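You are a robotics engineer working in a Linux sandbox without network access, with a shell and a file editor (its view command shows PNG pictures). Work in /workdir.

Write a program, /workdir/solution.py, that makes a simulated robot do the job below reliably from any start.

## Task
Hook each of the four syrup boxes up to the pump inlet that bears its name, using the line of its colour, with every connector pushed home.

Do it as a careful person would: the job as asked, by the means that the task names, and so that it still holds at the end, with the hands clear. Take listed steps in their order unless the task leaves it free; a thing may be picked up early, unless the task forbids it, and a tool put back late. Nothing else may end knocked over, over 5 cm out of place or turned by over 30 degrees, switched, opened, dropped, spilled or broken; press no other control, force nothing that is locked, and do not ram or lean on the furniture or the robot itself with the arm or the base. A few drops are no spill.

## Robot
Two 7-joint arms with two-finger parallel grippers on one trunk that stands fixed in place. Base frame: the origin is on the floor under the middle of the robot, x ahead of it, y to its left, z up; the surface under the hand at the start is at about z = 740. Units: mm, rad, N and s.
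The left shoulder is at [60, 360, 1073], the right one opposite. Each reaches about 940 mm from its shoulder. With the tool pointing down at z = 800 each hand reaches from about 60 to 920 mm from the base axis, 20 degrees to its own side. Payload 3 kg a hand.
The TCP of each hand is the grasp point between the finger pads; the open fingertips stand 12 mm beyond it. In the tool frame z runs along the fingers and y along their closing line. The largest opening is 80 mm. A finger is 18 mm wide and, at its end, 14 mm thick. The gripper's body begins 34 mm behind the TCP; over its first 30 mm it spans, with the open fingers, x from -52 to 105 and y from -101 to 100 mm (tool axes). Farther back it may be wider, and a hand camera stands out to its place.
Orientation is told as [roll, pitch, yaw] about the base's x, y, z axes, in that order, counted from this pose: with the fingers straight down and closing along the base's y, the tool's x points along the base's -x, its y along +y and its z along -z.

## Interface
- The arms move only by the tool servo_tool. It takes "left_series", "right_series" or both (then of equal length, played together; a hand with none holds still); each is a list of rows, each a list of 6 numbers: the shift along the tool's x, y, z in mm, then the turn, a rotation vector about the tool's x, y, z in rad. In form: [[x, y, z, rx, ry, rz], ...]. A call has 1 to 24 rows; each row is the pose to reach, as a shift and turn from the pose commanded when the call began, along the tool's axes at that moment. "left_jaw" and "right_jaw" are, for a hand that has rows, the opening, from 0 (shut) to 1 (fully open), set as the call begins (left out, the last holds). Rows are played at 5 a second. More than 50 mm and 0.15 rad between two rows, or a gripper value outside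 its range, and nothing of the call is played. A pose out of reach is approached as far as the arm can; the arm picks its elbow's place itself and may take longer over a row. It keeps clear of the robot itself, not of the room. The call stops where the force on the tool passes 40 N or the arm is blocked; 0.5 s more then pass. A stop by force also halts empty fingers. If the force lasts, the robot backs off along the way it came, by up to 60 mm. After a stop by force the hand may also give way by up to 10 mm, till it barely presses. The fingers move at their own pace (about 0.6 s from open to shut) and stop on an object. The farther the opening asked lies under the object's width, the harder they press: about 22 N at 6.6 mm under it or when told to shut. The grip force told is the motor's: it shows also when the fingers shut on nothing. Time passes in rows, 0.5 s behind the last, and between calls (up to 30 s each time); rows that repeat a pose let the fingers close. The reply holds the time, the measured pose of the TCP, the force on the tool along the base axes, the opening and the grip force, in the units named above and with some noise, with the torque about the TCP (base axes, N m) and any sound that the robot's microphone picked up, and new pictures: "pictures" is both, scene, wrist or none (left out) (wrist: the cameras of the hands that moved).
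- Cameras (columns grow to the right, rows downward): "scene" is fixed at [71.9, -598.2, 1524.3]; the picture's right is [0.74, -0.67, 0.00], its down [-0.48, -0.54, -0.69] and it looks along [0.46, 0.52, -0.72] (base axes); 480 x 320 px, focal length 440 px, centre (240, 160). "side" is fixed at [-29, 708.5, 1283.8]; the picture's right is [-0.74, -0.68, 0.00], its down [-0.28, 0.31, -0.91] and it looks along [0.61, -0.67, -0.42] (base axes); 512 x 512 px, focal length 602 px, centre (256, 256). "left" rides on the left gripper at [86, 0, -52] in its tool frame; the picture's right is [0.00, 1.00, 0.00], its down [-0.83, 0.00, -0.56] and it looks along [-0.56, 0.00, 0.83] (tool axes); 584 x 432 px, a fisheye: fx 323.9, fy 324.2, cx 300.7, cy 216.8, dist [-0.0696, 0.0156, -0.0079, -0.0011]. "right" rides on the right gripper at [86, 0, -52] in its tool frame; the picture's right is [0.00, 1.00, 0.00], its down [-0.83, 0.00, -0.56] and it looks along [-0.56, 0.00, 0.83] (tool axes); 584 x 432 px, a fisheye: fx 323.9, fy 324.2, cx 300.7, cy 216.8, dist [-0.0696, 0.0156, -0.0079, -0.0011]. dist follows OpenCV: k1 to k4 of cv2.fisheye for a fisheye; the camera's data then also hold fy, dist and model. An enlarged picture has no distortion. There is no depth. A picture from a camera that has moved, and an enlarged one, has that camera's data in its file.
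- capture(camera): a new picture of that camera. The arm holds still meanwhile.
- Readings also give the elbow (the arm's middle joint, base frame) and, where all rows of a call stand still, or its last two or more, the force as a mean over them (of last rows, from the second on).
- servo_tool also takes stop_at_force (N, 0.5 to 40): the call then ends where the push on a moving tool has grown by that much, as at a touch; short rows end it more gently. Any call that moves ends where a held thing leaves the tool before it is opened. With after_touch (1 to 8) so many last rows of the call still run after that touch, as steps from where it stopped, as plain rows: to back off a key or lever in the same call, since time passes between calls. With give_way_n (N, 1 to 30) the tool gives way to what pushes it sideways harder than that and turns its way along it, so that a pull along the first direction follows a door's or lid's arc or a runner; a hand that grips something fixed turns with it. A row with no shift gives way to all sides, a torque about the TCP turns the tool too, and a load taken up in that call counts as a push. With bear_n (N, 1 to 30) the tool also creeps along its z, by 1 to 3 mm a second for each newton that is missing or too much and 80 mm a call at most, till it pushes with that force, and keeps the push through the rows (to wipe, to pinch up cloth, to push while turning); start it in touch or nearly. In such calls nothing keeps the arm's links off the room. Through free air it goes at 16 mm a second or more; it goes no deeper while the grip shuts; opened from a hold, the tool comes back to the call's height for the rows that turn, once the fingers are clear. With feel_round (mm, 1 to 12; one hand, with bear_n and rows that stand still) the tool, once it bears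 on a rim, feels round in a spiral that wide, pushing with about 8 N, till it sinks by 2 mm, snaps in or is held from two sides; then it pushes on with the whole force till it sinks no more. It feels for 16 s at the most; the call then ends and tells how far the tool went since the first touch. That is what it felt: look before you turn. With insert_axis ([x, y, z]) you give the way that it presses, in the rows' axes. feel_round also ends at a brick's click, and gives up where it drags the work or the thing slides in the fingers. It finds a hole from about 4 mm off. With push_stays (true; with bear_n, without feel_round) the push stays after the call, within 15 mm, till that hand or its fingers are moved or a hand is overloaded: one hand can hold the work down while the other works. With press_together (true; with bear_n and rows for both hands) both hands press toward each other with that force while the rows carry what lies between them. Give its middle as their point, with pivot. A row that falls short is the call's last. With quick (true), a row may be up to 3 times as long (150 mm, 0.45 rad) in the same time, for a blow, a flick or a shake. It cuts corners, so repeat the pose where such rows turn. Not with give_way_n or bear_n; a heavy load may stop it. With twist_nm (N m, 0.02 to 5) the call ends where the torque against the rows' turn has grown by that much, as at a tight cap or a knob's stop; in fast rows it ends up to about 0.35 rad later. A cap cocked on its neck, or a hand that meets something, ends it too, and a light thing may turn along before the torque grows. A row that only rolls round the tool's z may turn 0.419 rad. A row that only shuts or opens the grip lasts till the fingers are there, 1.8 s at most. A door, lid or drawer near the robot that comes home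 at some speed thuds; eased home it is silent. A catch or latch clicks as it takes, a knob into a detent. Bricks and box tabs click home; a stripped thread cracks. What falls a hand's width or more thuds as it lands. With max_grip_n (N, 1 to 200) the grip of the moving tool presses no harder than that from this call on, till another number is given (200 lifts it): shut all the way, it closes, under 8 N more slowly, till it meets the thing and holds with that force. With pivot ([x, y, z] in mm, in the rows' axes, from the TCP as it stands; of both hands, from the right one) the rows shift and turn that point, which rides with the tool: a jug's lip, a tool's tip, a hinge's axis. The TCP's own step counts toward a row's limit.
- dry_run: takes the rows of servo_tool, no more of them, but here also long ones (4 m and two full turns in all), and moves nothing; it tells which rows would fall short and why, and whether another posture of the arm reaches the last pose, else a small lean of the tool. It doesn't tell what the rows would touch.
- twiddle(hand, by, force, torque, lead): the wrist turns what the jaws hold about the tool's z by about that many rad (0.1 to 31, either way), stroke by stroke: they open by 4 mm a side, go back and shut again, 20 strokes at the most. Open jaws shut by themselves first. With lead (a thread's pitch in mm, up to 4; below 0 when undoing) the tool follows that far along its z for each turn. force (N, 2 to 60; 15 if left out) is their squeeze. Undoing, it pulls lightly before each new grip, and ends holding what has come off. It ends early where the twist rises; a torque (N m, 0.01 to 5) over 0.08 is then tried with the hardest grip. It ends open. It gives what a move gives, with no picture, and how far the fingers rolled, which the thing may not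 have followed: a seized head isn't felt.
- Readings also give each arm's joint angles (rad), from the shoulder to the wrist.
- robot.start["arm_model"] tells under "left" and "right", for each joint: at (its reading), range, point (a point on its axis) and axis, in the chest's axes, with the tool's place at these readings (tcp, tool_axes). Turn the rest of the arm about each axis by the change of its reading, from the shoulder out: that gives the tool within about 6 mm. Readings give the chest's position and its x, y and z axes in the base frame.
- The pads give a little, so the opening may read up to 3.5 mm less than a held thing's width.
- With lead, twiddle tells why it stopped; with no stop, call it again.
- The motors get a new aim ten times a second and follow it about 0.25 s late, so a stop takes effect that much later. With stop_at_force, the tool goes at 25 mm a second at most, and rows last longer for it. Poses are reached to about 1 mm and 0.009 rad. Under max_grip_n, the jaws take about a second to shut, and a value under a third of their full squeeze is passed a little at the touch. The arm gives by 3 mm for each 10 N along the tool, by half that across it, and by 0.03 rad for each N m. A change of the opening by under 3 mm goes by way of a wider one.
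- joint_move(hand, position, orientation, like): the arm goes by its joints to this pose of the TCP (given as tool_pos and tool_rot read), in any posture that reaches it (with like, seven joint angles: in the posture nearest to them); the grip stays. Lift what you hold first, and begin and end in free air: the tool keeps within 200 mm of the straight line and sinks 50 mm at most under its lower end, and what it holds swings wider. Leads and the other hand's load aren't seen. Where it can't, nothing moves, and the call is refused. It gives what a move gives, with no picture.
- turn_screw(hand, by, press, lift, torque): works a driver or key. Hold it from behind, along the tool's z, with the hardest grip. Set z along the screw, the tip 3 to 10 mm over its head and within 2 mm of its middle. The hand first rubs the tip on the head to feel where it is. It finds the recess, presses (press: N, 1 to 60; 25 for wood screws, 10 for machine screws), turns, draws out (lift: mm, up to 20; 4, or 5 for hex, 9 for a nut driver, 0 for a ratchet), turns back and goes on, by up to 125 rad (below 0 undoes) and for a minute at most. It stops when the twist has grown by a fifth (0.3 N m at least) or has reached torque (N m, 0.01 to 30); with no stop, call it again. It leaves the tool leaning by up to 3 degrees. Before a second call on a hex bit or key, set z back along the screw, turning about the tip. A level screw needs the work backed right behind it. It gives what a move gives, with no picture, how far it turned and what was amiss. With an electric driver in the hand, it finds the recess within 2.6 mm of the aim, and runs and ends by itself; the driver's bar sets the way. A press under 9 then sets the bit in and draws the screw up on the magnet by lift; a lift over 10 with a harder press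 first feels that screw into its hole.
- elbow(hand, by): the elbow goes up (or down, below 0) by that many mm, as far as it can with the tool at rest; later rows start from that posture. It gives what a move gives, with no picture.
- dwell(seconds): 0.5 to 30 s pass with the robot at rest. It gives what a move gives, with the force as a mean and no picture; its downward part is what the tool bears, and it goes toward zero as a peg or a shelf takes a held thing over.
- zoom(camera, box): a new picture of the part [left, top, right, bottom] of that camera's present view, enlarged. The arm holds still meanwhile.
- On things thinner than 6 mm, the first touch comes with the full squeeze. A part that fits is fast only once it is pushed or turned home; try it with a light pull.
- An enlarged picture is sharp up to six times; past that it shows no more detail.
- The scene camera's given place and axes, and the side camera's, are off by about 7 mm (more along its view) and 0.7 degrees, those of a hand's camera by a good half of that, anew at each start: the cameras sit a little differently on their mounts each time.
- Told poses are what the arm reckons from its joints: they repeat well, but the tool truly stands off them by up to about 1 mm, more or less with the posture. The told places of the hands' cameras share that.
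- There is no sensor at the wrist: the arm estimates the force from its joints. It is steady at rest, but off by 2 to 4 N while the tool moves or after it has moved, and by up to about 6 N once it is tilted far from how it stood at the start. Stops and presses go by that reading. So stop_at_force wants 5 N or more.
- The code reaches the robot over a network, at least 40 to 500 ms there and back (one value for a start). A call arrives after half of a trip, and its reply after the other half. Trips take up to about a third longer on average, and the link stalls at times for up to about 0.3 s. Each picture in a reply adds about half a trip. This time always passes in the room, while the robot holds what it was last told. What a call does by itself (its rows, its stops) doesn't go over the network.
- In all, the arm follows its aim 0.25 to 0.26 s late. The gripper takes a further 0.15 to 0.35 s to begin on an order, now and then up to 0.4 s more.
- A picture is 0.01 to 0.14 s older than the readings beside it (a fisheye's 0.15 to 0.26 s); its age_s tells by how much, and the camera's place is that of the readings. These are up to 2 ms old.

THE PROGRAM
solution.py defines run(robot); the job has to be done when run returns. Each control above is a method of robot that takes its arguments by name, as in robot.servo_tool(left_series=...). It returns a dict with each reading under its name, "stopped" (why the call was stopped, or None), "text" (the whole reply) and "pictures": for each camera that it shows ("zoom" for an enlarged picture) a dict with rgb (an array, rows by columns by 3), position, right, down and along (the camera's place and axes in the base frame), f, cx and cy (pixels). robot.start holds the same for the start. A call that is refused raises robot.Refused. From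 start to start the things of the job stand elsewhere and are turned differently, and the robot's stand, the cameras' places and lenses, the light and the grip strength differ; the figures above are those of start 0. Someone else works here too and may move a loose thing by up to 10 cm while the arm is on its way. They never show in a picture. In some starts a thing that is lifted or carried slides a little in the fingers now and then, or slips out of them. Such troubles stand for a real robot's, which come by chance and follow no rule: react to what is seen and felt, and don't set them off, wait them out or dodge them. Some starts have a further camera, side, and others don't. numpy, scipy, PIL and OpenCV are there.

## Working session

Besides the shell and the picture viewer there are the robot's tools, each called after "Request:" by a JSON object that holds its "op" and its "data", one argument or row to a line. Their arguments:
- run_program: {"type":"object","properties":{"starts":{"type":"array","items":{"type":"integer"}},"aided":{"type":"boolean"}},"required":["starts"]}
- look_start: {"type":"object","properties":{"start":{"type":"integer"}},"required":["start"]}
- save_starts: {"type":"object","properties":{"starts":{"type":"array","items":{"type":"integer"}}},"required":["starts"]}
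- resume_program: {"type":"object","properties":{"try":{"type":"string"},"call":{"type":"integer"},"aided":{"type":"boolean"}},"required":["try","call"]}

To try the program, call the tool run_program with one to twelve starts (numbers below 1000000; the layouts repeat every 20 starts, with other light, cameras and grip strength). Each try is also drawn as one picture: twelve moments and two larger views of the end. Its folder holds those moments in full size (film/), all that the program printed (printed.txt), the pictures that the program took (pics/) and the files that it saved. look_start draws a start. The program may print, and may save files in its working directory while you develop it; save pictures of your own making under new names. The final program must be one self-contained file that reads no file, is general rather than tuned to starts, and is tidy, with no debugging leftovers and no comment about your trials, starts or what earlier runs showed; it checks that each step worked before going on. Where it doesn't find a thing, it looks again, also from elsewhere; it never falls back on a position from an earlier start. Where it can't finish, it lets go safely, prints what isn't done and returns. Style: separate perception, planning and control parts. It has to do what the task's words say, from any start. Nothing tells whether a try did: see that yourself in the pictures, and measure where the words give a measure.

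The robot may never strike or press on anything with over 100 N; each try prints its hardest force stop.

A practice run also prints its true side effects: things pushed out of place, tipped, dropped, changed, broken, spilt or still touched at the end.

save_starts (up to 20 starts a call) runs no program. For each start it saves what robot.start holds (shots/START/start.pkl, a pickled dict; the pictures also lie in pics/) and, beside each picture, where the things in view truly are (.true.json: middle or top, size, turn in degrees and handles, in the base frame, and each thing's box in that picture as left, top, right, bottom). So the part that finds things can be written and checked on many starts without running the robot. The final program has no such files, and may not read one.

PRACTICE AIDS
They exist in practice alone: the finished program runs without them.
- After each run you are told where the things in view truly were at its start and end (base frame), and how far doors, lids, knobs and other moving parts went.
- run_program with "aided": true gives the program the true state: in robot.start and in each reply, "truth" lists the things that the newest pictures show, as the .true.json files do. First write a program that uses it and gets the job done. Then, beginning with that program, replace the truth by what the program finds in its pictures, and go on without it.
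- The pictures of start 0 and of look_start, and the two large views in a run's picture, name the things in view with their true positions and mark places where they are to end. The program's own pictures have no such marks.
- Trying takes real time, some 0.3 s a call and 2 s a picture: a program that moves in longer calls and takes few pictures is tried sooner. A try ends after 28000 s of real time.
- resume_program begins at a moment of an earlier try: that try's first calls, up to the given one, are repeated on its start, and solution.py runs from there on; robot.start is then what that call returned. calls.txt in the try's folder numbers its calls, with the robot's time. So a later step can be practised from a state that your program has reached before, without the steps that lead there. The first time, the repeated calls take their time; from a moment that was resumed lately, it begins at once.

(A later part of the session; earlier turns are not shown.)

View /workdir/view/a.png

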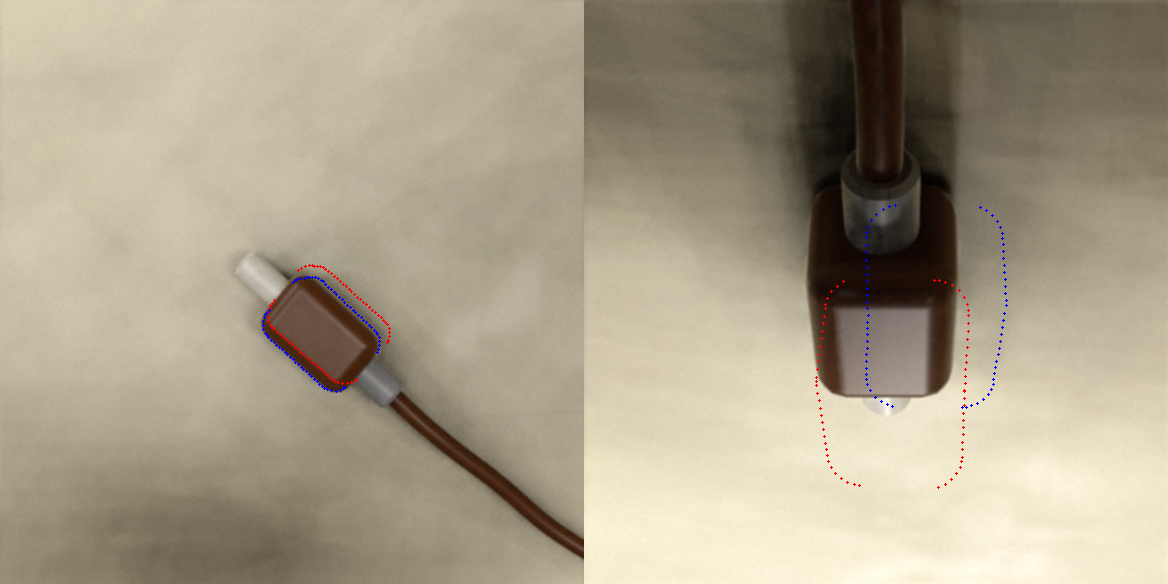

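```bash
cd /workdir; md5sum solution.py /tmp/final_c.py; diff /tmp/p4_c.py dev/p4_lines.py; cat dev/build.sh; uptime
```

```text
11cd175ac511b91449f176b246b853dc  solution.py
11cd175ac511b91449f176b246b853dc  /tmp/final_c.py
118c118,119
<     own = unit(np.linalg.norm(inside, axis=1) @ inside + 1e-9)
---
>     uncrossed = unit(inside + 1e-9) @ unit(np.median(inside, 0) + 1e-9) > 0.5
>     own = unit(uncrossed * np.linalg.norm(inside, axis=1) @ inside + 1e-9)
168c169,172
<     """The connector in a picture from nearly above it, or None where it isn't about where it was."""
---
>     """The connector in a picture from nearly above it, or None where it isn't about where it was.
> 
>     Under another tube its colour's middle is off its own, so its outline is then sought round about.
>     """
175a180,182
>     if support <= 0.4:
>         starts = [guess.pose.shifted(6.0 * heading(way)) for way in np.arange(8) * np.pi / 4]
>         pose, support = max((fit_body([view], start, (0.02, 0.001, 0.3)) for start in starts), key=lambda fit: fit[1])
#!/bin/sh
# build.sh [final]
cd /workdir/dev
if [ "$1" = final ]; then cat p[0-9]*.py > ../solution.py; else cat p[0-9]*.py x_dev.py > ../solution.py; fi
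python3 -c "import ast;ast.parse(open('../solution.py').read())"
 05:29:57 up 22:07,  0 users,  load average: 1.57, 1.87, 1.25
```

```bash
cd /workdir; dev/build.sh final; (cd dev; python3 lint.py); cp solution.py /tmp/final_d.py; diff /tmp/final_c.py solution.py; wc -l solution.py; grep -n "truth\|open(\|pickle\|imwrite\|\.save(" solution.py; cat dev/endcheck.py
```

```text
unused []
long [] trailing []
blank lines 1 before line 16 # ======================================
['# Shapes and frames (mm)', "# A connector's frame has its origin in the middle of the body and its x along the spigot.", '# Perception', '# ---- Ports ---------------------------------------------------------------------------', '# ---- Lines ---------------------------------------------------------------------------', '# Planning', '# Control', "# The left camera's place, heading and lean (degrees); the right one's are their mirror image.", "# The left camera's places for looking down on the table, counted from the pump's foot on the floor."]
['print(f"Not done: the {SYRUPS[port.colour]} line is not home in its {port.kind} port.")', 'print(f"Trying again: {setback}.")', 'print(f"Trying again: the {port.colour} connector has come out of its {port.kind} port.")']
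1879
573c573,574
<     own = unit(np.linalg.norm(inside, axis=1) @ inside + 1e-9)
---
>     uncrossed = unit(inside + 1e-9) @ unit(np.median(inside, 0) + 1e-9) > 0.5
>     own = unit(uncrossed * np.linalg.norm(inside, axis=1) @ inside + 1e-9)
623c624,627
<     """The connector in a picture from nearly above it, or None where it isn't about where it was."""
---
>     """The connector in a picture from nearly above it, or None where it isn't about where it was.
> 
>     Under another tube its colour's middle is off its own, so its outline is then sought round about.
>     """
630a635,637
>     if support <= 0.4:
>         starts = [guess.pose.shifted(6.0 * heading(way)) for way in np.arange(8) * np.pi / 4]
>         pose, support = max((fit_body([view], start, (0.02, 0.001, 0.3)) for start in starts), key=lambda fit: fit[1])
1878 solution.py
import sys, numpy as np
# each row: start; pump ends (x y z)x4; then per box: box x y yaw, connector x y z
for row in sys.stdin.read().strip().split('\n'):
    s, pump, *boxes = row.split(';')
    P = np.array(pump.split(), float).reshape(4, 3); face = min((535, 585, 635, 685), key=lambda f: abs(f - 15 - P[0, 0]))
    out = list(face - 15 - P[:, 0]); side = list(np.diff(P[:, 1]) + 60)
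    for b in boxes:
        x, y, yaw, cx, cy, cz = map(float, b.split()); a = np.radians(yaw + 90); d = np.array([x - cx, y - cy])
        out.append(d @ [np.cos(a), np.sin(a)] - 100); side.append(d @ [-np.sin(a), np.cos(a)])
    print(s, 'stands out', np.round(out, 1), 'aside max %.1f' % np.abs(side).max())
```

Request:
{"op": "run_program", "data": {
  "starts": [223,243,209,211,213,214,215,216,218,219,220,222],
  "aided": false
}}

```text
start 223: the program ran to its end; ended at 996 s after 461 calls; force stops 0; side effects: none; picture: runs/041_start223/film.png
truly, at the start (base frame, mm): orange syrup line middle [376.0, 7.0, 744.0]; orange connector middle [364.0, 302.0, 751.0], turned 2.0 degrees; orange connector middle [384.0, -288.0, 751.0], turned -178.0 degrees; red syrup line middle [412.0, 179.0, 744.0]; red connector middle [392.0, 473.0, 751.0], turned 3.0 degrees; red connector middle [427.0, -116.0, 751.0], turned -177.0 degrees; brown syrup line middle [452.0, 49.0, 744.0]; brown connector middle [463.0, 344.0, 751.0], turned -3.0 degrees; brown connector middle [437.0, -246.0, 751.0], turned 178.0 degrees; green syrup line middle [514.0, -4.0, 744.0]; green connector middle [512.0, 291.0, 751.0], turned 0.0 degrees; green connector middle [511.0, -299.0, 751.0], turned 180.0 degrees; orange syrup box middle [680.0, -116.0, 835.0], turned -91.0 degrees; tea syrup box middle [659.0, -292.0, 835.0], turned -97.0 degrees; lime syrup box middle [680.0, 295.0, 835.0], turned -99.0 degrees; cola syrup box middle [699.0, 460.0, 835.0], turned -84.0 degrees
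truly, at the end (base frame, mm): orange syrup line middle [483.0, 9.0, 765.0]; orange connector middle [620.0, 173.0, 790.0], turned -90.0 degrees; orange connector middle [580.0, -114.0, 790.0], turned -91.0 degrees; red syrup line middle [504.0, 224.0, 774.0]; red connector middle [600.0, 448.0, 790.0], turned -83.0 degrees; red connector middle [620.0, 113.0, 790.0], turned -90.0 degrees; brown syrup line middle [480.0, -57.0, 767.0]; brown connector middle [620.0, 53.0, 790.0], turned -90.0 degrees; brown connector middle [560.0, -279.0, 790.0], turned -98.0 degrees; green syrup line middle [469.0, 156.0, 758.0]; green connector middle [581.0, 311.0, 790.0], turned -99.0 degrees; green connector middle [620.0, -7.0, 790.0], turned -90.0 degrees; tea syrup box middle [659.0, -292.0, 835.0], turned -97.0 degrees; lime syrup box middle [680.0, 295.0, 835.0], turned -99.0 degrees; cola syrup box middle [699.0, 460.0, 835.0], turned -84.0 degrees; orange syrup box middle [680.0, -116.0, 835.0], turned -91.0 degrees

start 243: the program ran to its end; ended at 1228 s after 498 calls; force stops 0; side effects: none; picture: runs/041_start243/film.png
truly, at the start (base frame, mm): orange syrup line middle [376.0, 7.0, 744.0]; orange connector middle [364.0, 302.0, 751.0], turned 2.0 degrees; orange connector middle [384.0, -288.0, 751.0], turned -178.0 degrees; red syrup line middle [412.0, 179.0, 744.0]; red connector middle [392.0, 473.0, 751.0], turned 3.0 degrees; red connector middle [427.0, -116.0, 751.0], turned -177.0 degrees; brown syrup line middle [452.0, 49.0, 744.0]; brown connector middle [463.0, 344.0, 751.0], turned -3.0 degrees; brown connector middle [437.0, -246.0, 751.0], turned 177.0 degrees; green syrup line middle [514.0, -4.0, 744.0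]; green connector middle [512.0, 291.0, 751.0], turned 0.0 degrees; green connector middle [511.0, -299.0, 751.0], turned 180.0 degrees; lime syrup box middle [680.0, 295.0, 835.0], turned -99.0 degrees; cola syrup box middle [700.0, 459.0, 835.0], turned -84.0 degrees; orange syrup box middle [680.0, -116.0, 835.0], turned -91.0 degrees; tea syrup box middle [659.0, -292.0, 835.0], turned -97.0 degrees
truly, at the end (base frame, mm): orange syrup line middle [469.0, 17.0, 764.0]; orange connector middle [619.0, 173.0, 790.0], turned -90.0 degrees; orange connector middle [580.0, -115.0, 789.0], turned -91.0 degrees; red syrup line middle [488.0, 244.0, 763.0]; red connector middle [598.0, 448.0, 790.0], turned -84.0 degrees; red connector middle [620.0, 113.0, 790.0], turned -90.0 degrees; brown syrup line middle [488.0, -54.0, 764.0]; brown connector middle [620.0, 53.0, 790.0], turned -91.0 degrees; brown connector middle [560.0, -279.0, 790.0], turned -99.0 degrees; green syrup line middle [473.0, 155.0, 758.0]; green connector middle [581.0, 311.0, 790.0], turned -99.0 degrees; green connector middle [620.0, -7.0, 790.0], turned -90.0 degrees; tea syrup box middle [659.0, -292.0, 835.0], turned -97.0 degrees; lime syrup box middle [680.0, 295.0, 835.0], turned -99.0 degrees; cola syrup box middle [700.0, 459.0, 835.0], turned -84.0 degrees; orange syrup box middle [680.0, -116.0, 835.0], turned -91.0 degrees
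Trying again: the connector didn't click home.

start 209: the program ran to its end; ended at 1134 s after 505 calls; force stops 0; side effects: none; picture: runs/041_start209/film.png
truly, at the start (base frame, mm): orange syrup line middle [393.0, -159.0, 745.0]; orange connector middle [343.0, 122.0, 751.0], turned 28.0 degrees; orange connector middle [397.0, -453.0, 751.0], turned -179.0 degrees; red syrup line middle [399.0, 14.0, 746.0]; red connector middle [369.0, 307.0, 751.0], turned 1.0 degrees; red connector middle [441.0, -277.0, 751.0], turned -172.0 degrees; brown syrup line middle [547.0, -60.0, 744.0]; brown connector middle [488.0, 230.0, 751.0], turned 9.0 degrees; brown connector middle [583.0, -353.0, 751.0], turned -171.0 degrees; green syrup line middle [499.0, -98.0, 746.0]; green connector middle [546.0, 179.0, 751.0], turned 8.0 degrees; green connector middle [523.0, -368.0, 751.0], turned -146.0 degrees; lime syrup box middle [662.0, 140.0, 835.0], turned -92.0 degrees; orange syrup box middle [709.0, -288.0, 835.0], turned -104.0 degrees; cola syrup box middle [698.0, 322.0, 835.0], turned -74.0 degrees; tea syrup box middle [720.0, -432.0, 835.0], turned -90.0 degrees
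truly, at the end (base frame, mm): orange syrup line middle [480.0, -136.0, 763.0]; orange connector middle [620.0, 23.0, 790.0], turned -89.0 degrees; orange connector middle [612.0, -264.0, 790.0], turned -104.0 degrees; red syrup line middle [488.0, 85.0, 764.0]; red connector middle [603.0, 292.0, 789.0], turned -74.0 degrees; red connector middle [620.0, -37.0, 790.0], turned -89.0 degrees; brown syrup line middle [520.0, -209.0, 768.0]; brown connector middle [620.0, -97.0, 790.0], turned -91.0 degrees; brown connector middle [620.0, -431.0, 790.0], turned -91.0 degrees; green syrup line middle [496.0, -68.0, 763.0]; green connector middle [562.0, 143.0, 790.0], turned -92.0 degrees; green connector middle [620.0, -157.0, 790.0], turned -90.0 degrees; cola syrup box middle [699.0, 321.0, 835.0], turned -73.0 degrees; tea syrup box middle [720.0, -432.0, 835.0], turned -90.0 degrees; orange syrup box middle [709.0, -288.0, 835.0], turned -104.0 degrees; lime syrup box middle [662.0, 140.0, 835.0], turned -92.0 degrees
Trying again: the right hand lost its hold.
Trying again: the right hand lost its hold.

start 211: the program ran to its end; ended at 1101 s after 475 calls; force stops 0; side effects: none; picture: runs/041_start211/film.png
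truly, at the start (base frame, mm): orange syrup line middle [324.0, -9.0, 744.0]; orange connector middle [316.0, 285.0, 751.0], turned 1.0 degrees; orange connector middle [327.0, -305.0, 751.0], turned -179.0 degrees; red syrup line middle [423.0, 128.0, 744.0]; red connector middle [444.0, 422.0, 751.0], turned -5.0 degrees; red connector middle [398.0, -166.0, 751.0], turned 175.0 degrees; brown syrup line middle [473.0, 123.0, 744.0]; brown connector middle [502.0, 417.0, 751.0], turned -6.0 degrees; brown connector middle [440.0, -170.0, 751.0], turned 174.0 degrees; green syrup line middle [502.0, -45.0, 744.0]; green connector middle [527.0, 249.0, 751.0], turned -5.0 degrees; green connector middle [473.0, -339.0, 751.0], turned 175.0 degrees; lime syrup box middle [670.0, 258.0, 835.0], turned -90.0 degrees; cola syrup box middle [653.0, 395.0, 835.0], turned -82.0 degrees; orange syrup box middle [670.0, -192.0, 835.0], turned -90.0 degrees; tea syrup box middle [660.0, -331.0, 835.0], turned -93.0 degrees
truly, at the end (base frame, mm): orange syrup line middle [433.0, -31.0, 762.0]; orange connector middle [570.0, 123.0, 790.0], turned -90.0 degrees; orange connector middle [570.0, -192.0, 789.0], turned -91.0 degrees; red syrup line middle [441.0, 180.0, 763.0]; red connector middle [554.0, 381.0, 790.0], turned -82.0 degrees; red connector middle [569.0, 63.0, 789.0], turned -90.0 degrees; brown syrup line middle [453.0, -118.0, 763.0]; brown connector middle [570.0, 3.0, 790.0], turned -90.0 degrees; brown connector middle [560.0, -326.0, 790.0], turned -93.0 degrees; green syrup line middle [439.0, 81.0, 758.0]; green connector middle [569.0, 258.0, 789.0], turned -91.0 degrees; green connector middle [570.0, -57.0, 790.0], turned -90.0 degrees; cola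 syrup box middle [653.0, 395.0, 835.0], turned -82.0 degrees; tea syrup box middle [660.0, -331.0, 835.0], turned -93.0 degrees; lime syrup box middle [670.0, 258.0, 835.0], turned -90.0 degrees; orange syrup box middle [670.0, -192.0, 835.0], turned -90.0 degrees
Trying again: the connector didn't click home.

start 213: the program ran to its end; ended at 938 s after 446 calls; force stops 0; side effects: none; picture: runs/041_start213/film.png
truly, at the start (base frame, mm): orange syrup line middle [372.0, -70.0, 744.0]; orange connector middle [350.0, 224.0, 751.0], turned 4.0 degrees; orange connector middle [390.0, -365.0, 751.0], turned -176.0 degrees; red syrup line middle [294.0, -29.0, 744.0]; red connector middle [285.0, 265.0, 751.0], turned 1.0 degrees; red connector middle [299.0, -324.0, 751.0], turned -179.0 degrees; brown syrup line middle [402.0, -63.0, 746.0]; brown connector middle [387.0, 231.0, 751.0], turned 4.0 degrees; brown connector middle [455.0, -348.0, 751.0], turned -152.0 degrees; green syrup line middle [384.0, 118.0, 747.0]; green connector middle [346.0, 407.0, 751.0], turned 12.0 degrees; green connector middle [462.0, -163.0, 751.0], turned -161.0 degrees; orange syrup box middle [603.0, -178.0, 835.0], turned -95.0 degrees; tea syrup box middle [614.0, -323.0, 835.0], turned -84.0 degrees; lime syrup box middle [599.0, 236.0, 835.0], turned -90.0 degrees; cola syrup box middle [618.0, 386.0, 835.0], turned -89.0 degrees
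truly, at the end (base frame, mm): orange syrup line middle [382.0, -49.0, 761.0]; orange connector middle [519.0, 123.0, 790.0], turned -89.0 degrees; orange connector middle [503.0, -169.0, 790.0], turned -95.0 degrees; red syrup line middle [409.0, 174.0, 773.0]; red connector middle [518.0, 384.0, 790.0], turned -88.0 degrees; red connector middle [520.0, 63.0, 790.0], turned -90.0 degrees; brown syrup line middle [401.0, -132.0, 762.0]; brown connector middle [520.0, 3.0, 790.0], turned -90.0 degrees; brown connector middle [514.0, -333.0, 790.0], turned -84.0 degrees; green syrup line middle [372.0, 89.0, 758.0]; green connector middle [499.0, 237.0, 790.0], turned -90.0 degrees; green connector middle [520.0, -57.0, 790.0], turned -90.0 degrees; cola syrup box middle [618.0, 386.0, 835.0], turned -89.0 degrees; tea syrup box middle [614.0, -323.0, 835.0], turned -84.0 degrees; lime syrup box middle [599.0, 236.0, 835.0], turned -90.0 degrees; orange syrup box middle [603.0, -178.0, 835.0], turned -95.0 degrees

start 214: the program ran to its end; ended at 983 s after 454 calls; force stops 0; side effects: none; picture: runs/041_start214/film.png
truly, at the start (base frame, mm): orange syrup line middle [328.0, -70.0, 744.0]; orange connector middle [296.0, 223.0, 751.0], turned 6.0 degrees; orange connector middle [356.0, -364.0, 751.0], turned -174.0 degrees; red syrup line middle [353.0, 171.0, 744.0]; red connector middle [318.0, 464.0, 751.0], turned 6.0 degrees; red connector middle [384.0, -123.0, 751.0], turned -174.0 degrees; brown syrup line middle [508.0, -35.0, 744.0]; brown connector middle [427.0, 239.0, 751.0], turned 26.0 degrees; brown connector middle [505.0, -324.0, 751.0], turned -174.0 degrees; green syrup line middle [474.0, 117.0,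 746.0]; green connector middle [451.0, 407.0, 751.0], turned 2.0 degrees; green connector middle [467.0, -176.0, 751.0], turned -175.0 degrees; orange syrup box middle [620.0, -171.0, 835.0], turned -94.0 degrees; lime syrup box middle [650.0, 240.0, 835.0], turned -87.0 degrees; cola syrup box middle [609.0, 433.0, 835.0], turned -68.0 degrees; tea syrup box middle [669.0, -323.0, 835.0], turned -93.0 degrees
truly, at the end (base frame, mm): orange syrup line middle [414.0, -33.0, 763.0]; orange connector middle [570.0, 123.0, 790.0], turned -90.0 degrees; orange connector middle [520.0, -165.0, 790.0], turned -93.0 degrees; red syrup line middle [432.0, 169.0, 765.0]; red connector middle [516.0, 395.0, 789.0], turned -67.0 degrees; red connector middle [570.0, 63.0, 789.0], turned -89.0 degrees; brown syrup line middle [457.0, -113.0, 761.0]; brown connector middle [570.0, 3.0, 790.0], turned -90.0 degrees; brown connector middle [569.0, -318.0, 790.0], turned -93.0 degrees; green syrup line middle [426.0, 100.0, 758.0]; green connector middle [550.0, 235.0, 790.0], turned -87.0 degrees; green connector middle [570.0, -57.0, 790.0], turned -90.0 degrees; cola syrup box middle [609.0, 433.0, 835.0], turned -68.0 degrees; tea syrup box middle [669.0, -323.0, 835.0], turned -93.0 degrees; lime syrup box middle [650.0, 240.0, 835.0], turned -87.0 degrees; orange syrup box middle [620.0, -171.0, 835.0], turned -94.0 degrees

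start 215: the program ran to its end; ended at 840 s after 406 calls; force stops 0; side effects: none; picture: runs/041_start215/film.png
truly, at the start (base frame, mm): orange syrup line middle [442.0, 26.0, 745.0]; orange connector middle [373.0, 309.0, 751.0], turned 28.0 degrees; orange connector middle [478.0, -266.0, 751.0], turned -173.0 degrees; red syrup line middle [456.0, 158.0, 746.0]; red connector middle [421.0, 448.0, 751.0], turned 7.0 degrees; red connector middle [525.0, -127.0, 751.0], turned -166.0 degrees; brown syrup line middle [537.0, 54.0, 744.0]; brown connector middle [526.0, 349.0, 751.0], turned 2.0 degrees; brown connector middle [543.0, -241.0, 751.0], turned -178.0 degrees; green syrup line middle [597.0, 196.0, 744.0]; green connector middle [613.0, 491.0, 751.0], turned -3.0 degrees; green connector middle [577.0, -98.0, 751.0], turned 177.0 degrees; orange syrup box middle [737.0, -140.0, 835.0], turned -83.0 degrees; tea syrup box middle [757.0, -303.0, 835.0], turned -99.0 degrees; lime syrup box middle [749.0, 305.0, 835.0], turned -81.0 degrees
truly, at the end (base frame, mm): orange syrup line middle [522.0, 8.0, 760.0]; orange connector middle [670.0, 173.0, 789.0], turned -90.0 degrees; orange connector middle [638.0, -152.0, 790.0], turned -83.0 degrees; red syrup line middle [557.0, 233.0, 772.0]; red connector middle [659.0, 454.0, 790.0], turned -80.0 degrees; red connector middle [670.0, 113.0, 790.0], turned -90.0 degrees; brown syrup line middle [547.0, -78.0, 761.0]; brown connector middle [669.0, 54.0, 790.0], turned -91.0 degrees; brown connector middle [658.0, -288.0, 790.0], turned -99.0 degrees; green syrup line middle [526.0, 147.0, 757.0]; green connector middle [650.0, 289.0, 790.0], turned -81.0 degrees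; green connector middle [670.0, -7.0, 790.0], turned -90.0 degrees; lime syrup box middle [749.0, 305.0, 835.0], turned -81.0 degrees; tea syrup box middle [757.0, -303.0, 835.0], turned -99.0 degrees; cola syrup box middle [758.0, 471.0, 835.0], turned -80.0 degrees

start 216: the program ran to its end; ended at 1070 s after 504 calls; force stops 0; side effects: none; picture: runs/041_start216/film.png
truly, at the start (base frame, mm): orange syrup line middle [382.0, -174.0, 746.0]; orange connector middle [394.0, 115.0, 751.0], turned 6.0 degrees; orange connector middle [380.0, -464.0, 751.0], turned 179.0 degrees; red syrup line middle [413.0, -87.0, 747.0]; red connector middle [413.0, 205.0, 751.0], turned 6.0 degrees; red connector middle [423.0, -381.0, 751.0], turned 165.0 degrees; brown syrup line middle [545.0, 51.0, 744.0]; brown connector middle [536.0, 346.0, 751.0], turned 1.0 degrees; brown connector middle [549.0, -244.0, 751.0], turned -179.0 degrees; green syrup line middle [487.0, -36.0, 744.0]; green connector middle [462.0, 258.0, 751.0], turned 4.0 degrees; green connector middle [508.0, -331.0, 751.0], turned -176.0 degrees; lime syrup box middle [664.0, 143.0, 835.0], turned -79.0 degrees; tea syrup box middle [698.0, -420.0, 835.0], turned -81.0 degrees; orange syrup box middle [701.0, -268.0, 835.0], turned -86.0 degrees; cola syrup box middle [720.0, 298.0, 835.0], turned -90.0 degrees
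truly, at the end (base frame, mm): orange syrup line middle [478.0, -147.0, 763.0]; orange connector middle [620.0, 23.0, 790.0], turned -90.0 degrees; orange connector middle [601.0, -275.0, 790.0], turned -86.0 degrees; red syrup line middle [498.0, 101.0, 768.0]; red connector middle [620.0, 298.0, 789.0], turned -90.0 degrees; red connector middle [620.0, -37.0, 790.0], turned -96.0 degrees; brown syrup line middle [512.0, -217.0, 771.0]; brown connector middle [620.0, -97.0, 790.0], turned -91.0 degrees; brown connector middle [599.0, -435.0, 790.0], turned 99.0 degrees; green syrup line middle [456.0, -40.0, 756.0]; green connector middle [566.0, 123.0, 790.0], turned -79.0 degrees; green connector middle [620.0, -157.0, 790.0], turned -90.0 degrees; tea syrup box middle [698.0, -420.0, 835.0], turned -81.0 degrees; orange syrup box middle [701.0, -268.0, 835.0], turned -86.0 degrees; cola syrup box middle [720.0, 298.0, 835.0], turned -90.0 degrees; lime syrup box middle [664.0, 143.0, 835.0], turned -79.0 degrees

start 218: the program ran to its end; ended at 901 s after 402 calls; force stops 0; side effects: none; picture: runs/041_start218/film.png
truly, at the start (base frame, mm): orange syrup line middle [354.0, 15.0, 744.0]; orange connector middle [373.0, 309.0, 751.0], turned -4.0 degrees; orange connector middle [330.0, -280.0, 751.0], turned 176.0 degrees; red syrup line middle [421.0, -111.0, 744.0]; red connector middle [421.0, 184.0, 751.0], turned 0.0 degrees; red connector middle [417.0, -407.0, 751.0], turned 180.0 degrees; brown syrup line middle [466.0, 31.0, 744.0]; brown connector middle [467.0, 326.0, 751.0], turned -1.0 degrees; brown connector middle [461.0, -264.0, 751.0], turned 179.0 degrees; green syrup line middle [507.0, -116.0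, 744.0]; green connector middle [513.0, 179.0, 751.0], turned -2.0 degrees; green connector middle [497.0, -411.0, 751.0], turned 178.0 degrees; lime syrup box middle [671.0, 136.0, 835.0], turned -98.0 degrees; cola syrup box middle [697.0, 312.0, 835.0], turned -79.0 degrees; tea syrup box middle [695.0, -427.0, 835.0], turned -91.0 degrees; orange syrup box middle [690.0, -272.0, 835.0], turned -102.0 degrees
truly, at the end (base frame, mm): orange syrup line middle [473.0, -118.0, 762.0]; orange connector middle [620.0, 23.0, 790.0], turned -89.0 degrees; orange connector middle [592.0, -251.0, 790.0], turned -103.0 degrees; red syrup line middle [498.0, 74.0, 768.0]; red connector middle [599.0, 293.0, 790.0], turned -79.0 degrees; red connector middle [619.0, -37.0, 790.0], turned -89.0 degrees; brown syrup line middle [501.0, -211.0, 765.0]; brown connector middle [620.0, -97.0, 790.0], turned -91.0 degrees; brown connector middle [595.0, -426.0, 790.0], turned -91.0 degrees; green syrup line middle [468.0, -20.0, 756.0]; green connector middle [574.0, 152.0, 790.0], turned -99.0 degrees; green connector middle [619.0, -157.0, 789.0], turned -90.0 degrees; tea syrup box middle [695.0, -427.0, 835.0], turned -91.0 degrees; cola syrup box middle [697.0, 312.0, 835.0], turned -79.0 degrees; orange syrup box middle [690.0, -272.0, 835.0], turned -102.0 degrees; lime syrup box middle [673.0, 136.0, 835.0], turned -99.0 degrees

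start 219: the program ran to its end; ended at 1329 s after 562 calls; force stops 0; side effects: none; picture: runs/041_start219/film.png
truly, at the start (base frame, mm): orange syrup line middle [295.0, -174.0, 744.0]; orange connector middle [276.0, 120.0, 751.0], turned 3.0 degrees; orange connector middle [310.0, -469.0, 751.0], turned -177.0 degrees; red syrup line middle [347.0, -73.0, 744.0]; red connector middle [335.0, 222.0, 751.0], turned 2.0 degrees; red connector middle [356.0, -368.0, 751.0], turned -178.0 degrees; brown syrup line middle [453.0, 27.0, 744.0]; brown connector middle [465.0, 322.0, 751.0], turned -3.0 degrees; brown connector middle [436.0, -268.0, 751.0], turned 177.0 degrees; green syrup line middle [530.0, -15.0, 744.0]; green connector middle [537.0, 280.0, 751.0], turned -2.0 degrees; green connector middle [518.0, -310.0, 751.0], turned 178.0 degrees; orange syrup box middle [639.0, -267.0, 835.0], turned -94.0 degrees; lime syrup box middle [644.0, 155.0, 835.0], turned -83.0 degrees; cola syrup box middle [654.0, 301.0, 835.0], turned -85.0 degrees; tea syrup box middle [662.0, -413.0, 835.0], turned -93.0 degrees
truly, at the end (base frame, mm): orange syrup line middle [413.0, -107.0, 763.0]; orange connector middle [570.0, 23.0, 790.0], turned -90.0 degrees; orange connector middle [539.0, -260.0, 790.0], turned -95.0 degrees; red syrup line middle [428.0, 121.0, 760.0]; red connector middle [553.0, 292.0, 789.0], turned -86.0 degrees; red connector middle [570.0, -37.0, 790.0], turned -90.0 degrees; brown syrup line middle [428.0, -245.0, 761.0]; brown connector middle [570.0, -97.0, 790.0], turned -90.0 degrees; brown connector middle [561.0, -408.0, 790.0], turned -93.0 degrees; green syrup line middle [422.0, -32.0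, 758.0]; green connector middle [544.0, 142.0, 790.0], turned -82.0 degrees; green connector middle [570.0, -157.0, 790.0], turned -90.0 degrees; tea syrup box middle [662.0, -413.0, 835.0], turned -93.0 degrees; cola syrup box middle [654.0, 301.0, 835.0], turned -85.0 degrees; orange syrup box middle [639.0, -267.0, 835.0], turned -94.0 degrees; lime syrup box middle [644.0, 155.0, 835.0], turned -83.0 degrees
Trying again: the left hand lost its hold.
Trying again: the right hand lost its hold.

start 220: the program ran to its end; ended at 915 s after 424 calls; force stops 0; side effects: none; picture: runs/041_start220/film.png
truly, at the start (base frame, mm): orange syrup line middle [431.0, -97.0, 744.0]; orange connector middle [382.0, 194.0, 751.0], turned 10.0 degrees; orange connector middle [481.0, -388.0, 751.0], turned -171.0 degrees; red syrup line middle [490.0, 58.0, 747.0]; red connector middle [462.0, 351.0, 751.0], turned 1.0 degrees; red connector middle [542.0, -233.0, 755.0], turned -169.0 degrees; brown syrup line middle [515.0, -73.0, 744.0]; brown connector middle [493.0, 221.0, 751.0], turned 4.0 degrees; brown connector middle [532.0, -367.0, 751.0], turned -176.0 degrees; green syrup line middle [589.0, 107.0, 744.0]; green connector middle [603.0, 402.0, 751.0], turned -3.0 degrees; green connector middle [570.0, -187.0, 751.0], turned 177.0 degrees; lime syrup box middle [725.0, 187.0, 835.0], turned -80.0 degrees; cola syrup box middle [763.0, 360.0, 835.0], turned -88.0 degrees; orange syrup box middle [723.0, -213.0, 835.0], turned -91.0 degrees; tea syrup box middle [756.0, -361.0, 835.0], turned -88.0 degrees
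truly, at the end (base frame, mm): orange syrup line middle [506.0, -60.0, 763.0]; orange connector middle [670.0, 73.0, 790.0], turned -90.0 degrees; orange connector middle [623.0, -214.0, 790.0], turned -91.0 degrees; red syrup line middle [555.0, 143.0, 771.0]; red connector middle [663.0, 357.0, 790.0], turned -88.0 degrees; red connector middle [670.0, 13.0, 790.0], turned -90.0 degrees; brown syrup line middle [547.0, -165.0, 762.0]; brown connector middle [670.0, -47.0, 790.0], turned -91.0 degrees; brown connector middle [656.0, -365.0, 790.0], turned -88.0 degrees; green syrup line middle [511.0, 38.0, 758.0]; green connector middle [627.0, 170.0, 790.0], turned -80.0 degrees; green connector middle [670.0, -107.0, 790.0], turned -91.0 degrees; tea syrup box middle [756.0, -361.0, 835.0], turned -88.0 degrees; cola syrup box middle [763.0, 360.0, 835.0], turned -88.0 degrees; orange syrup box middle [723.0, -215.0, 835.0], turned -90.0 degrees; lime syrup box middle [725.0, 187.0, 835.0], turned -80.0 degrees
Trying again: the orange connector lies otherwise than it seemed to.

start 222: the program ran to its end; ended at 1092 s after 462 calls; force stops 0; side effects: none; picture: runs/041_start222/film.png
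truly, at the start (base frame, mm): orange syrup line middle [370.0, 41.0, 744.0]; orange connector middle [422.0, 331.0, 751.0], turned -10.0 degrees; orange connector middle [320.0, -250.0, 751.0], turned 170.0 degrees; red syrup line middle [369.0, -96.0, 746.0]; red connector middle [364.0, 199.0, 751.0], turned 0.0 degrees; red connector middle [366.0, -391.0, 751.0], turned -180.0 degrees; brown syrup line middle [446.0, -153.0, 746.0]; brown connector middle [431.0, 140.0, 751.0], turned 3.0 degrees; brown connector middle [468.0, -445.0, 751.0], turned -178.0 degrees; green syrup line middle [452.0, -109.0, 746.0]; green connector middle [502.0, 180.0, 751.0], turned -9.0 degrees; green connector middle [409.0, -399.0, 751.0], turned 171.0 degrees; lime syrup box middle [638.0, 165.0, 835.0], turned -88.0 degrees; cola syrup box middle [640.0, 309.0, 835.0], turned -83.0 degrees; orange syrup box middle [616.0, -266.0, 835.0], turned -103.0 degrees; tea syrup box middle [643.0, -468.0, 835.0], turned -124.0 degrees
truly, at the end (base frame, mm): orange syrup line middle [406.0, -115.0, 761.0]; orange connector middle [570.0, 23.0, 790.0], turned -90.0 degrees; orange connector middle [518.0, -244.0, 790.0], turned -103.0 degrees; red syrup line middle [430.0, 100.0, 762.0]; red connector middle [540.0, 298.0, 789.0], turned -84.0 degrees; red connector middle [570.0, -37.0, 790.0], turned -90.0 degrees; brown syrup line middle [457.0, -187.0, 766.0]; brown connector middle [570.0, -97.0, 790.0], turned -90.0 degrees; brown connector middle [560.0, -413.0, 790.0], turned -124.0 degrees; green syrup line middle [422.0, -13.0, 758.0]; green connector middle [538.0, 161.0, 789.0], turned -89.0 degrees; green connector middle [570.0, -157.0, 790.0], turned -90.0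 degrees; cola syrup box middle [640.0, 309.0, 835.0], turned -83.0 degrees; orange syrup box middle [616.0, -266.0, 835.0], turned -103.0 degrees; tea syrup box middle [643.0, -468.0, 835.0], turned -124.0 degrees; lime syrup box middle [638.0, 165.0, 835.0], turned -88.0 degrees
Trying again: the brown connector is not where it was.
```

```bash
cd /workdir; python3 dev/endcheck.py <<'E'
223;620 173 790 620 113 790 620 53 790 620 -7 790;680 -116 -91 580 -114 790;699 460 -84 600 448 790;659 -292 -97 560 -279 790;680 295 -99 581 311 790
243;619 173 790 620 113 790 620 53 790 620 -7 790;680 -116 -91 580 -115 789;700 459 -84 598 448 790;659 -292 -97 560 -279 790;680 295 -99 581 311 790
209;620 23 790 620 -37 790 620 -97 790 620 -157 790;709 -288 -104 612 -264 790;699 321 -73 603 292 789;720 -432 -90 620 -431 790;662 140 -92 562 143 790
211;570 123 790 569 63 789 570 3 790 570 -57 790;670 -192 -90 570 -192 789;653 395 -82 554 381 790;660 -331 -93 560 -326 790;670 258 -90 569 258 789
213;519 123 790 520 63 790 520 3 790 520 -57 790;603 -178 -95 503 -169 790;618 386 -89 518 384 790;614 -323 -84 514 -333 790;599 236 -90 499 237 790
214;570 123 790 570 63 789 570 3 790 570 -57 790;620 -171 -94 520 -165 790;609 433 -68 516 395 789;669 -323 -93 569 -318 790;650 240 -87 550 235 790
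215;670 173 789 670 113 790 669 54 790 670 -7 790;737 -140 -83 638 -152 790;758 471 -80 659 454 790;757 -303 -99 658 -288 790;749 305 -81 650 289 790
216;620 23 790 620 -37 790 620 -97 790 620 -157 790;701 -268 -86 601 -275 790;720 298 -90 620 298 789;698 -420 -81 599 -435 790;664 143 -79 566 123 790
218;620 23 790 619 -37 790 620 -97 790 619 -157 789;690 -272 -102 592 -251 790;697 312 -79 599 293 790;695 -427 -91 595 -426 790;673 136 -99 574 152 790
219;570 23 790 570 -37 790 570 -97 790 570 -157 790;639 -267 -94 539 -260 790;654 301 -85 553 292 789;662 -413 -93 561 -408 790;644 155 -83 544 142 790
220;670 73 790 670 13 790 670 -47 790 670 -107 790;723 -215 -90 623 -214 790;763 360 -88 663 357 790;756 -361 -88 656 -365 790;725 187 -80 627 170 790
222;570 23 790 570 -37 790 570 -97 790 570 -157 790;616 -266 -103 518 -244 790;640 309 -83 540 298 789;643 -468 -124 560 -413 790;638 165 -88 538 161 789
E
for d in runs/041_*; do echo "$d: clicks $(grep -ci click $d/calls.txt) | $(cat $d/printed.txt | tr '\n' '|')"; done; head -5 runs/041_start216/calls.txt | cut -c1-250; ls runs/041_start216 runs/041_start216/film
```

```text
223 stands out [ 0.   0.   0.   0.   0.  -0.3 -0.2  0.3] aside max 1.6
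243 stands out [ 1.   0.   0.   0.   0.   2.6 -0.2  0.3] aside max 0.8
209 stands out [ 0.   0.   0.   0.  -0.1  0.3  0.   0. ] aside max 1.0
211 stands out [ 0.   1.   0.   0.   0.  -0.   0.1  1. ] aside max 0.2
213 stands out [1.  0.  0.  0.  0.4 0.  0.5 0. ] aside max 1.0
214 stands out [0.  0.  0.  0.  0.2 0.5 0.1 0.1] aside max 1.0
215 stands out [ 0.   0.   1.   0.  -0.3  0.4  0.1  0.3] aside max 1.0
216 stands out [0.  0.  0.  0.  0.2 0.  0.1 0. ] aside max 0.9
218 stands out [ 0.   1.   0.   1.   0.2 -0.2  0.   0.3] aside max 0.7
219 stands out [0.  0.  0.  0.  0.2 1.4 1.1 0.8] aside max 0.7
220 stands out [ 0.   0.   0.   0.   0.   0.   0.1 -0.5] aside max 1.0
222 stands out [ 0.   0.   0.   0.   0.4  0.6 -0.4  0.1] aside max 1.3
runs/041_start209: clicks 0 | Trying again: the right hand lost its hold.|Trying again: the right hand lost its hold.|
runs/041_start211: clicks 0 | Trying again: the connector didn't click home.|
runs/041_start213: clicks 0 | 
runs/041_start214: clicks 0 | 
runs/041_start215: clicks 0 | 
runs/041_start216: clicks 0 | 
runs/041_start218: clicks 0 | 
runs/041_start219: clicks 0 | Trying again: the left hand lost its hold.|Trying again: the right hand lost its hold.|
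runs/041_start220: clicks 0 | Trying again: the orange connector lies otherwise than it seemed to.|
runs/041_start222: clicks 0 | Trying again: the brown connector is not where it was.|
runs/041_start223: clicks 0 | 
runs/041_start243: clicks 0 | Trying again: the connector didn't click home.|
1 1.5 s joint_move
2 2.9 s servo_tool
3 3.9 s joint_move
4 5.3 s servo_tool
5 7.1 s servo_tool
runs/041_start216:
calls.txt
film
film.png
pics
printed.txt
solution.py

runs/041_start216/film:
00_0s.png
01_31s.png
02_76s.png
03_108s.png
04_157s.png
05_206s.png
06_312s.png
07_403s.png
08_600s.png
09_748s.png
10_985s.png
11_1070s.png
```

View /workdir/runs/041_start216/film.png

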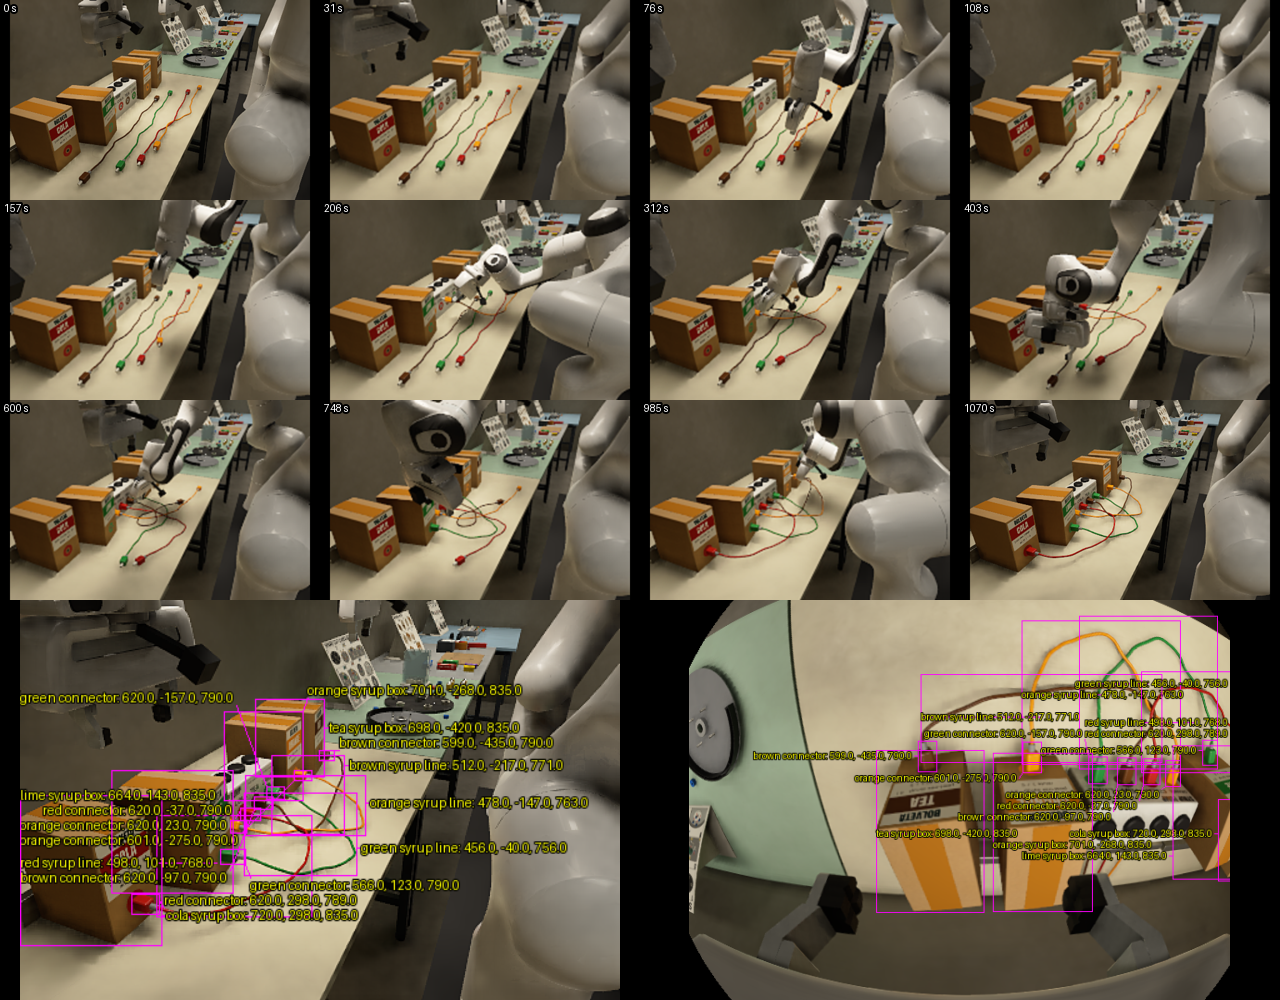

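```bash
cd /workdir; ls runs/041_start243/pics | grep png | tail -60 | tr '\n' ' '; echo; grep -n "click\|def plug\|def push\|def seated\|def check\|stands_out\|def is_home\|SEAT" solution.py
```

```text
122_zoom.png 127_zoom.png 137_zoom.png 159_left.png 160_right.png 166_zoom.png 170_zoom.png 181_zoom.png 200_left.png 201_right.png 204_zoom.png 208_zoom.png 225_left.png 226_right.png 231_zoom.png 236_zoom.png 246_zoom.png 265_left.png 266_right.png 270_zoom.png 274_zoom.png 290_left.png 291_right.png 299_zoom.png 304_zoom.png 315_zoom.png 335_left.png 336_right.png 341_zoom.png 345_zoom.png 357_zoom.png 379_left.png 380_right.png 383_zoom.png 388_zoom.png 397_zoom.png 414_left.png 415_right.png 420_zoom.png 425_zoom.png 434_zoom.png 453_left.png 454_right.png 457_zoom.png 461_zoom.png 479_left.png 480_right.png 483_zoom.png 487_zoom.png 497_zoom.png 515_left.png 516_right.png 519_zoom.png 522_zoom.png 525_zoom.png 528_zoom.png 534_zoom.png 537_zoom.png 540_zoom.png 543_zoom.png 
1017:def plugs_for(scene, connector, port):
1224:        def plugs(port):
1251:MOST_ACTIONS, MOST_RESEATS = 55, 3
1482:    def check_boxes(self, views):
1621:            unsure = any(self.reseats[port] < MOST_RESEATS for port in self.observer.plugged.keys() - self.latched)
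1719:    def plug(self, hand, scene, action):
1782:    def push_home(self, hand, plug, grasp):
1783:        """Feels the spigot into the port and pushes till it clicks; draws it out again if it doesn't.
1801:            raise Setback("the connector didn't click home")
1824:    def check_seated(self, hand, scene, port):
1832:        if self.reseats[port] >= MOST_RESEATS:
```

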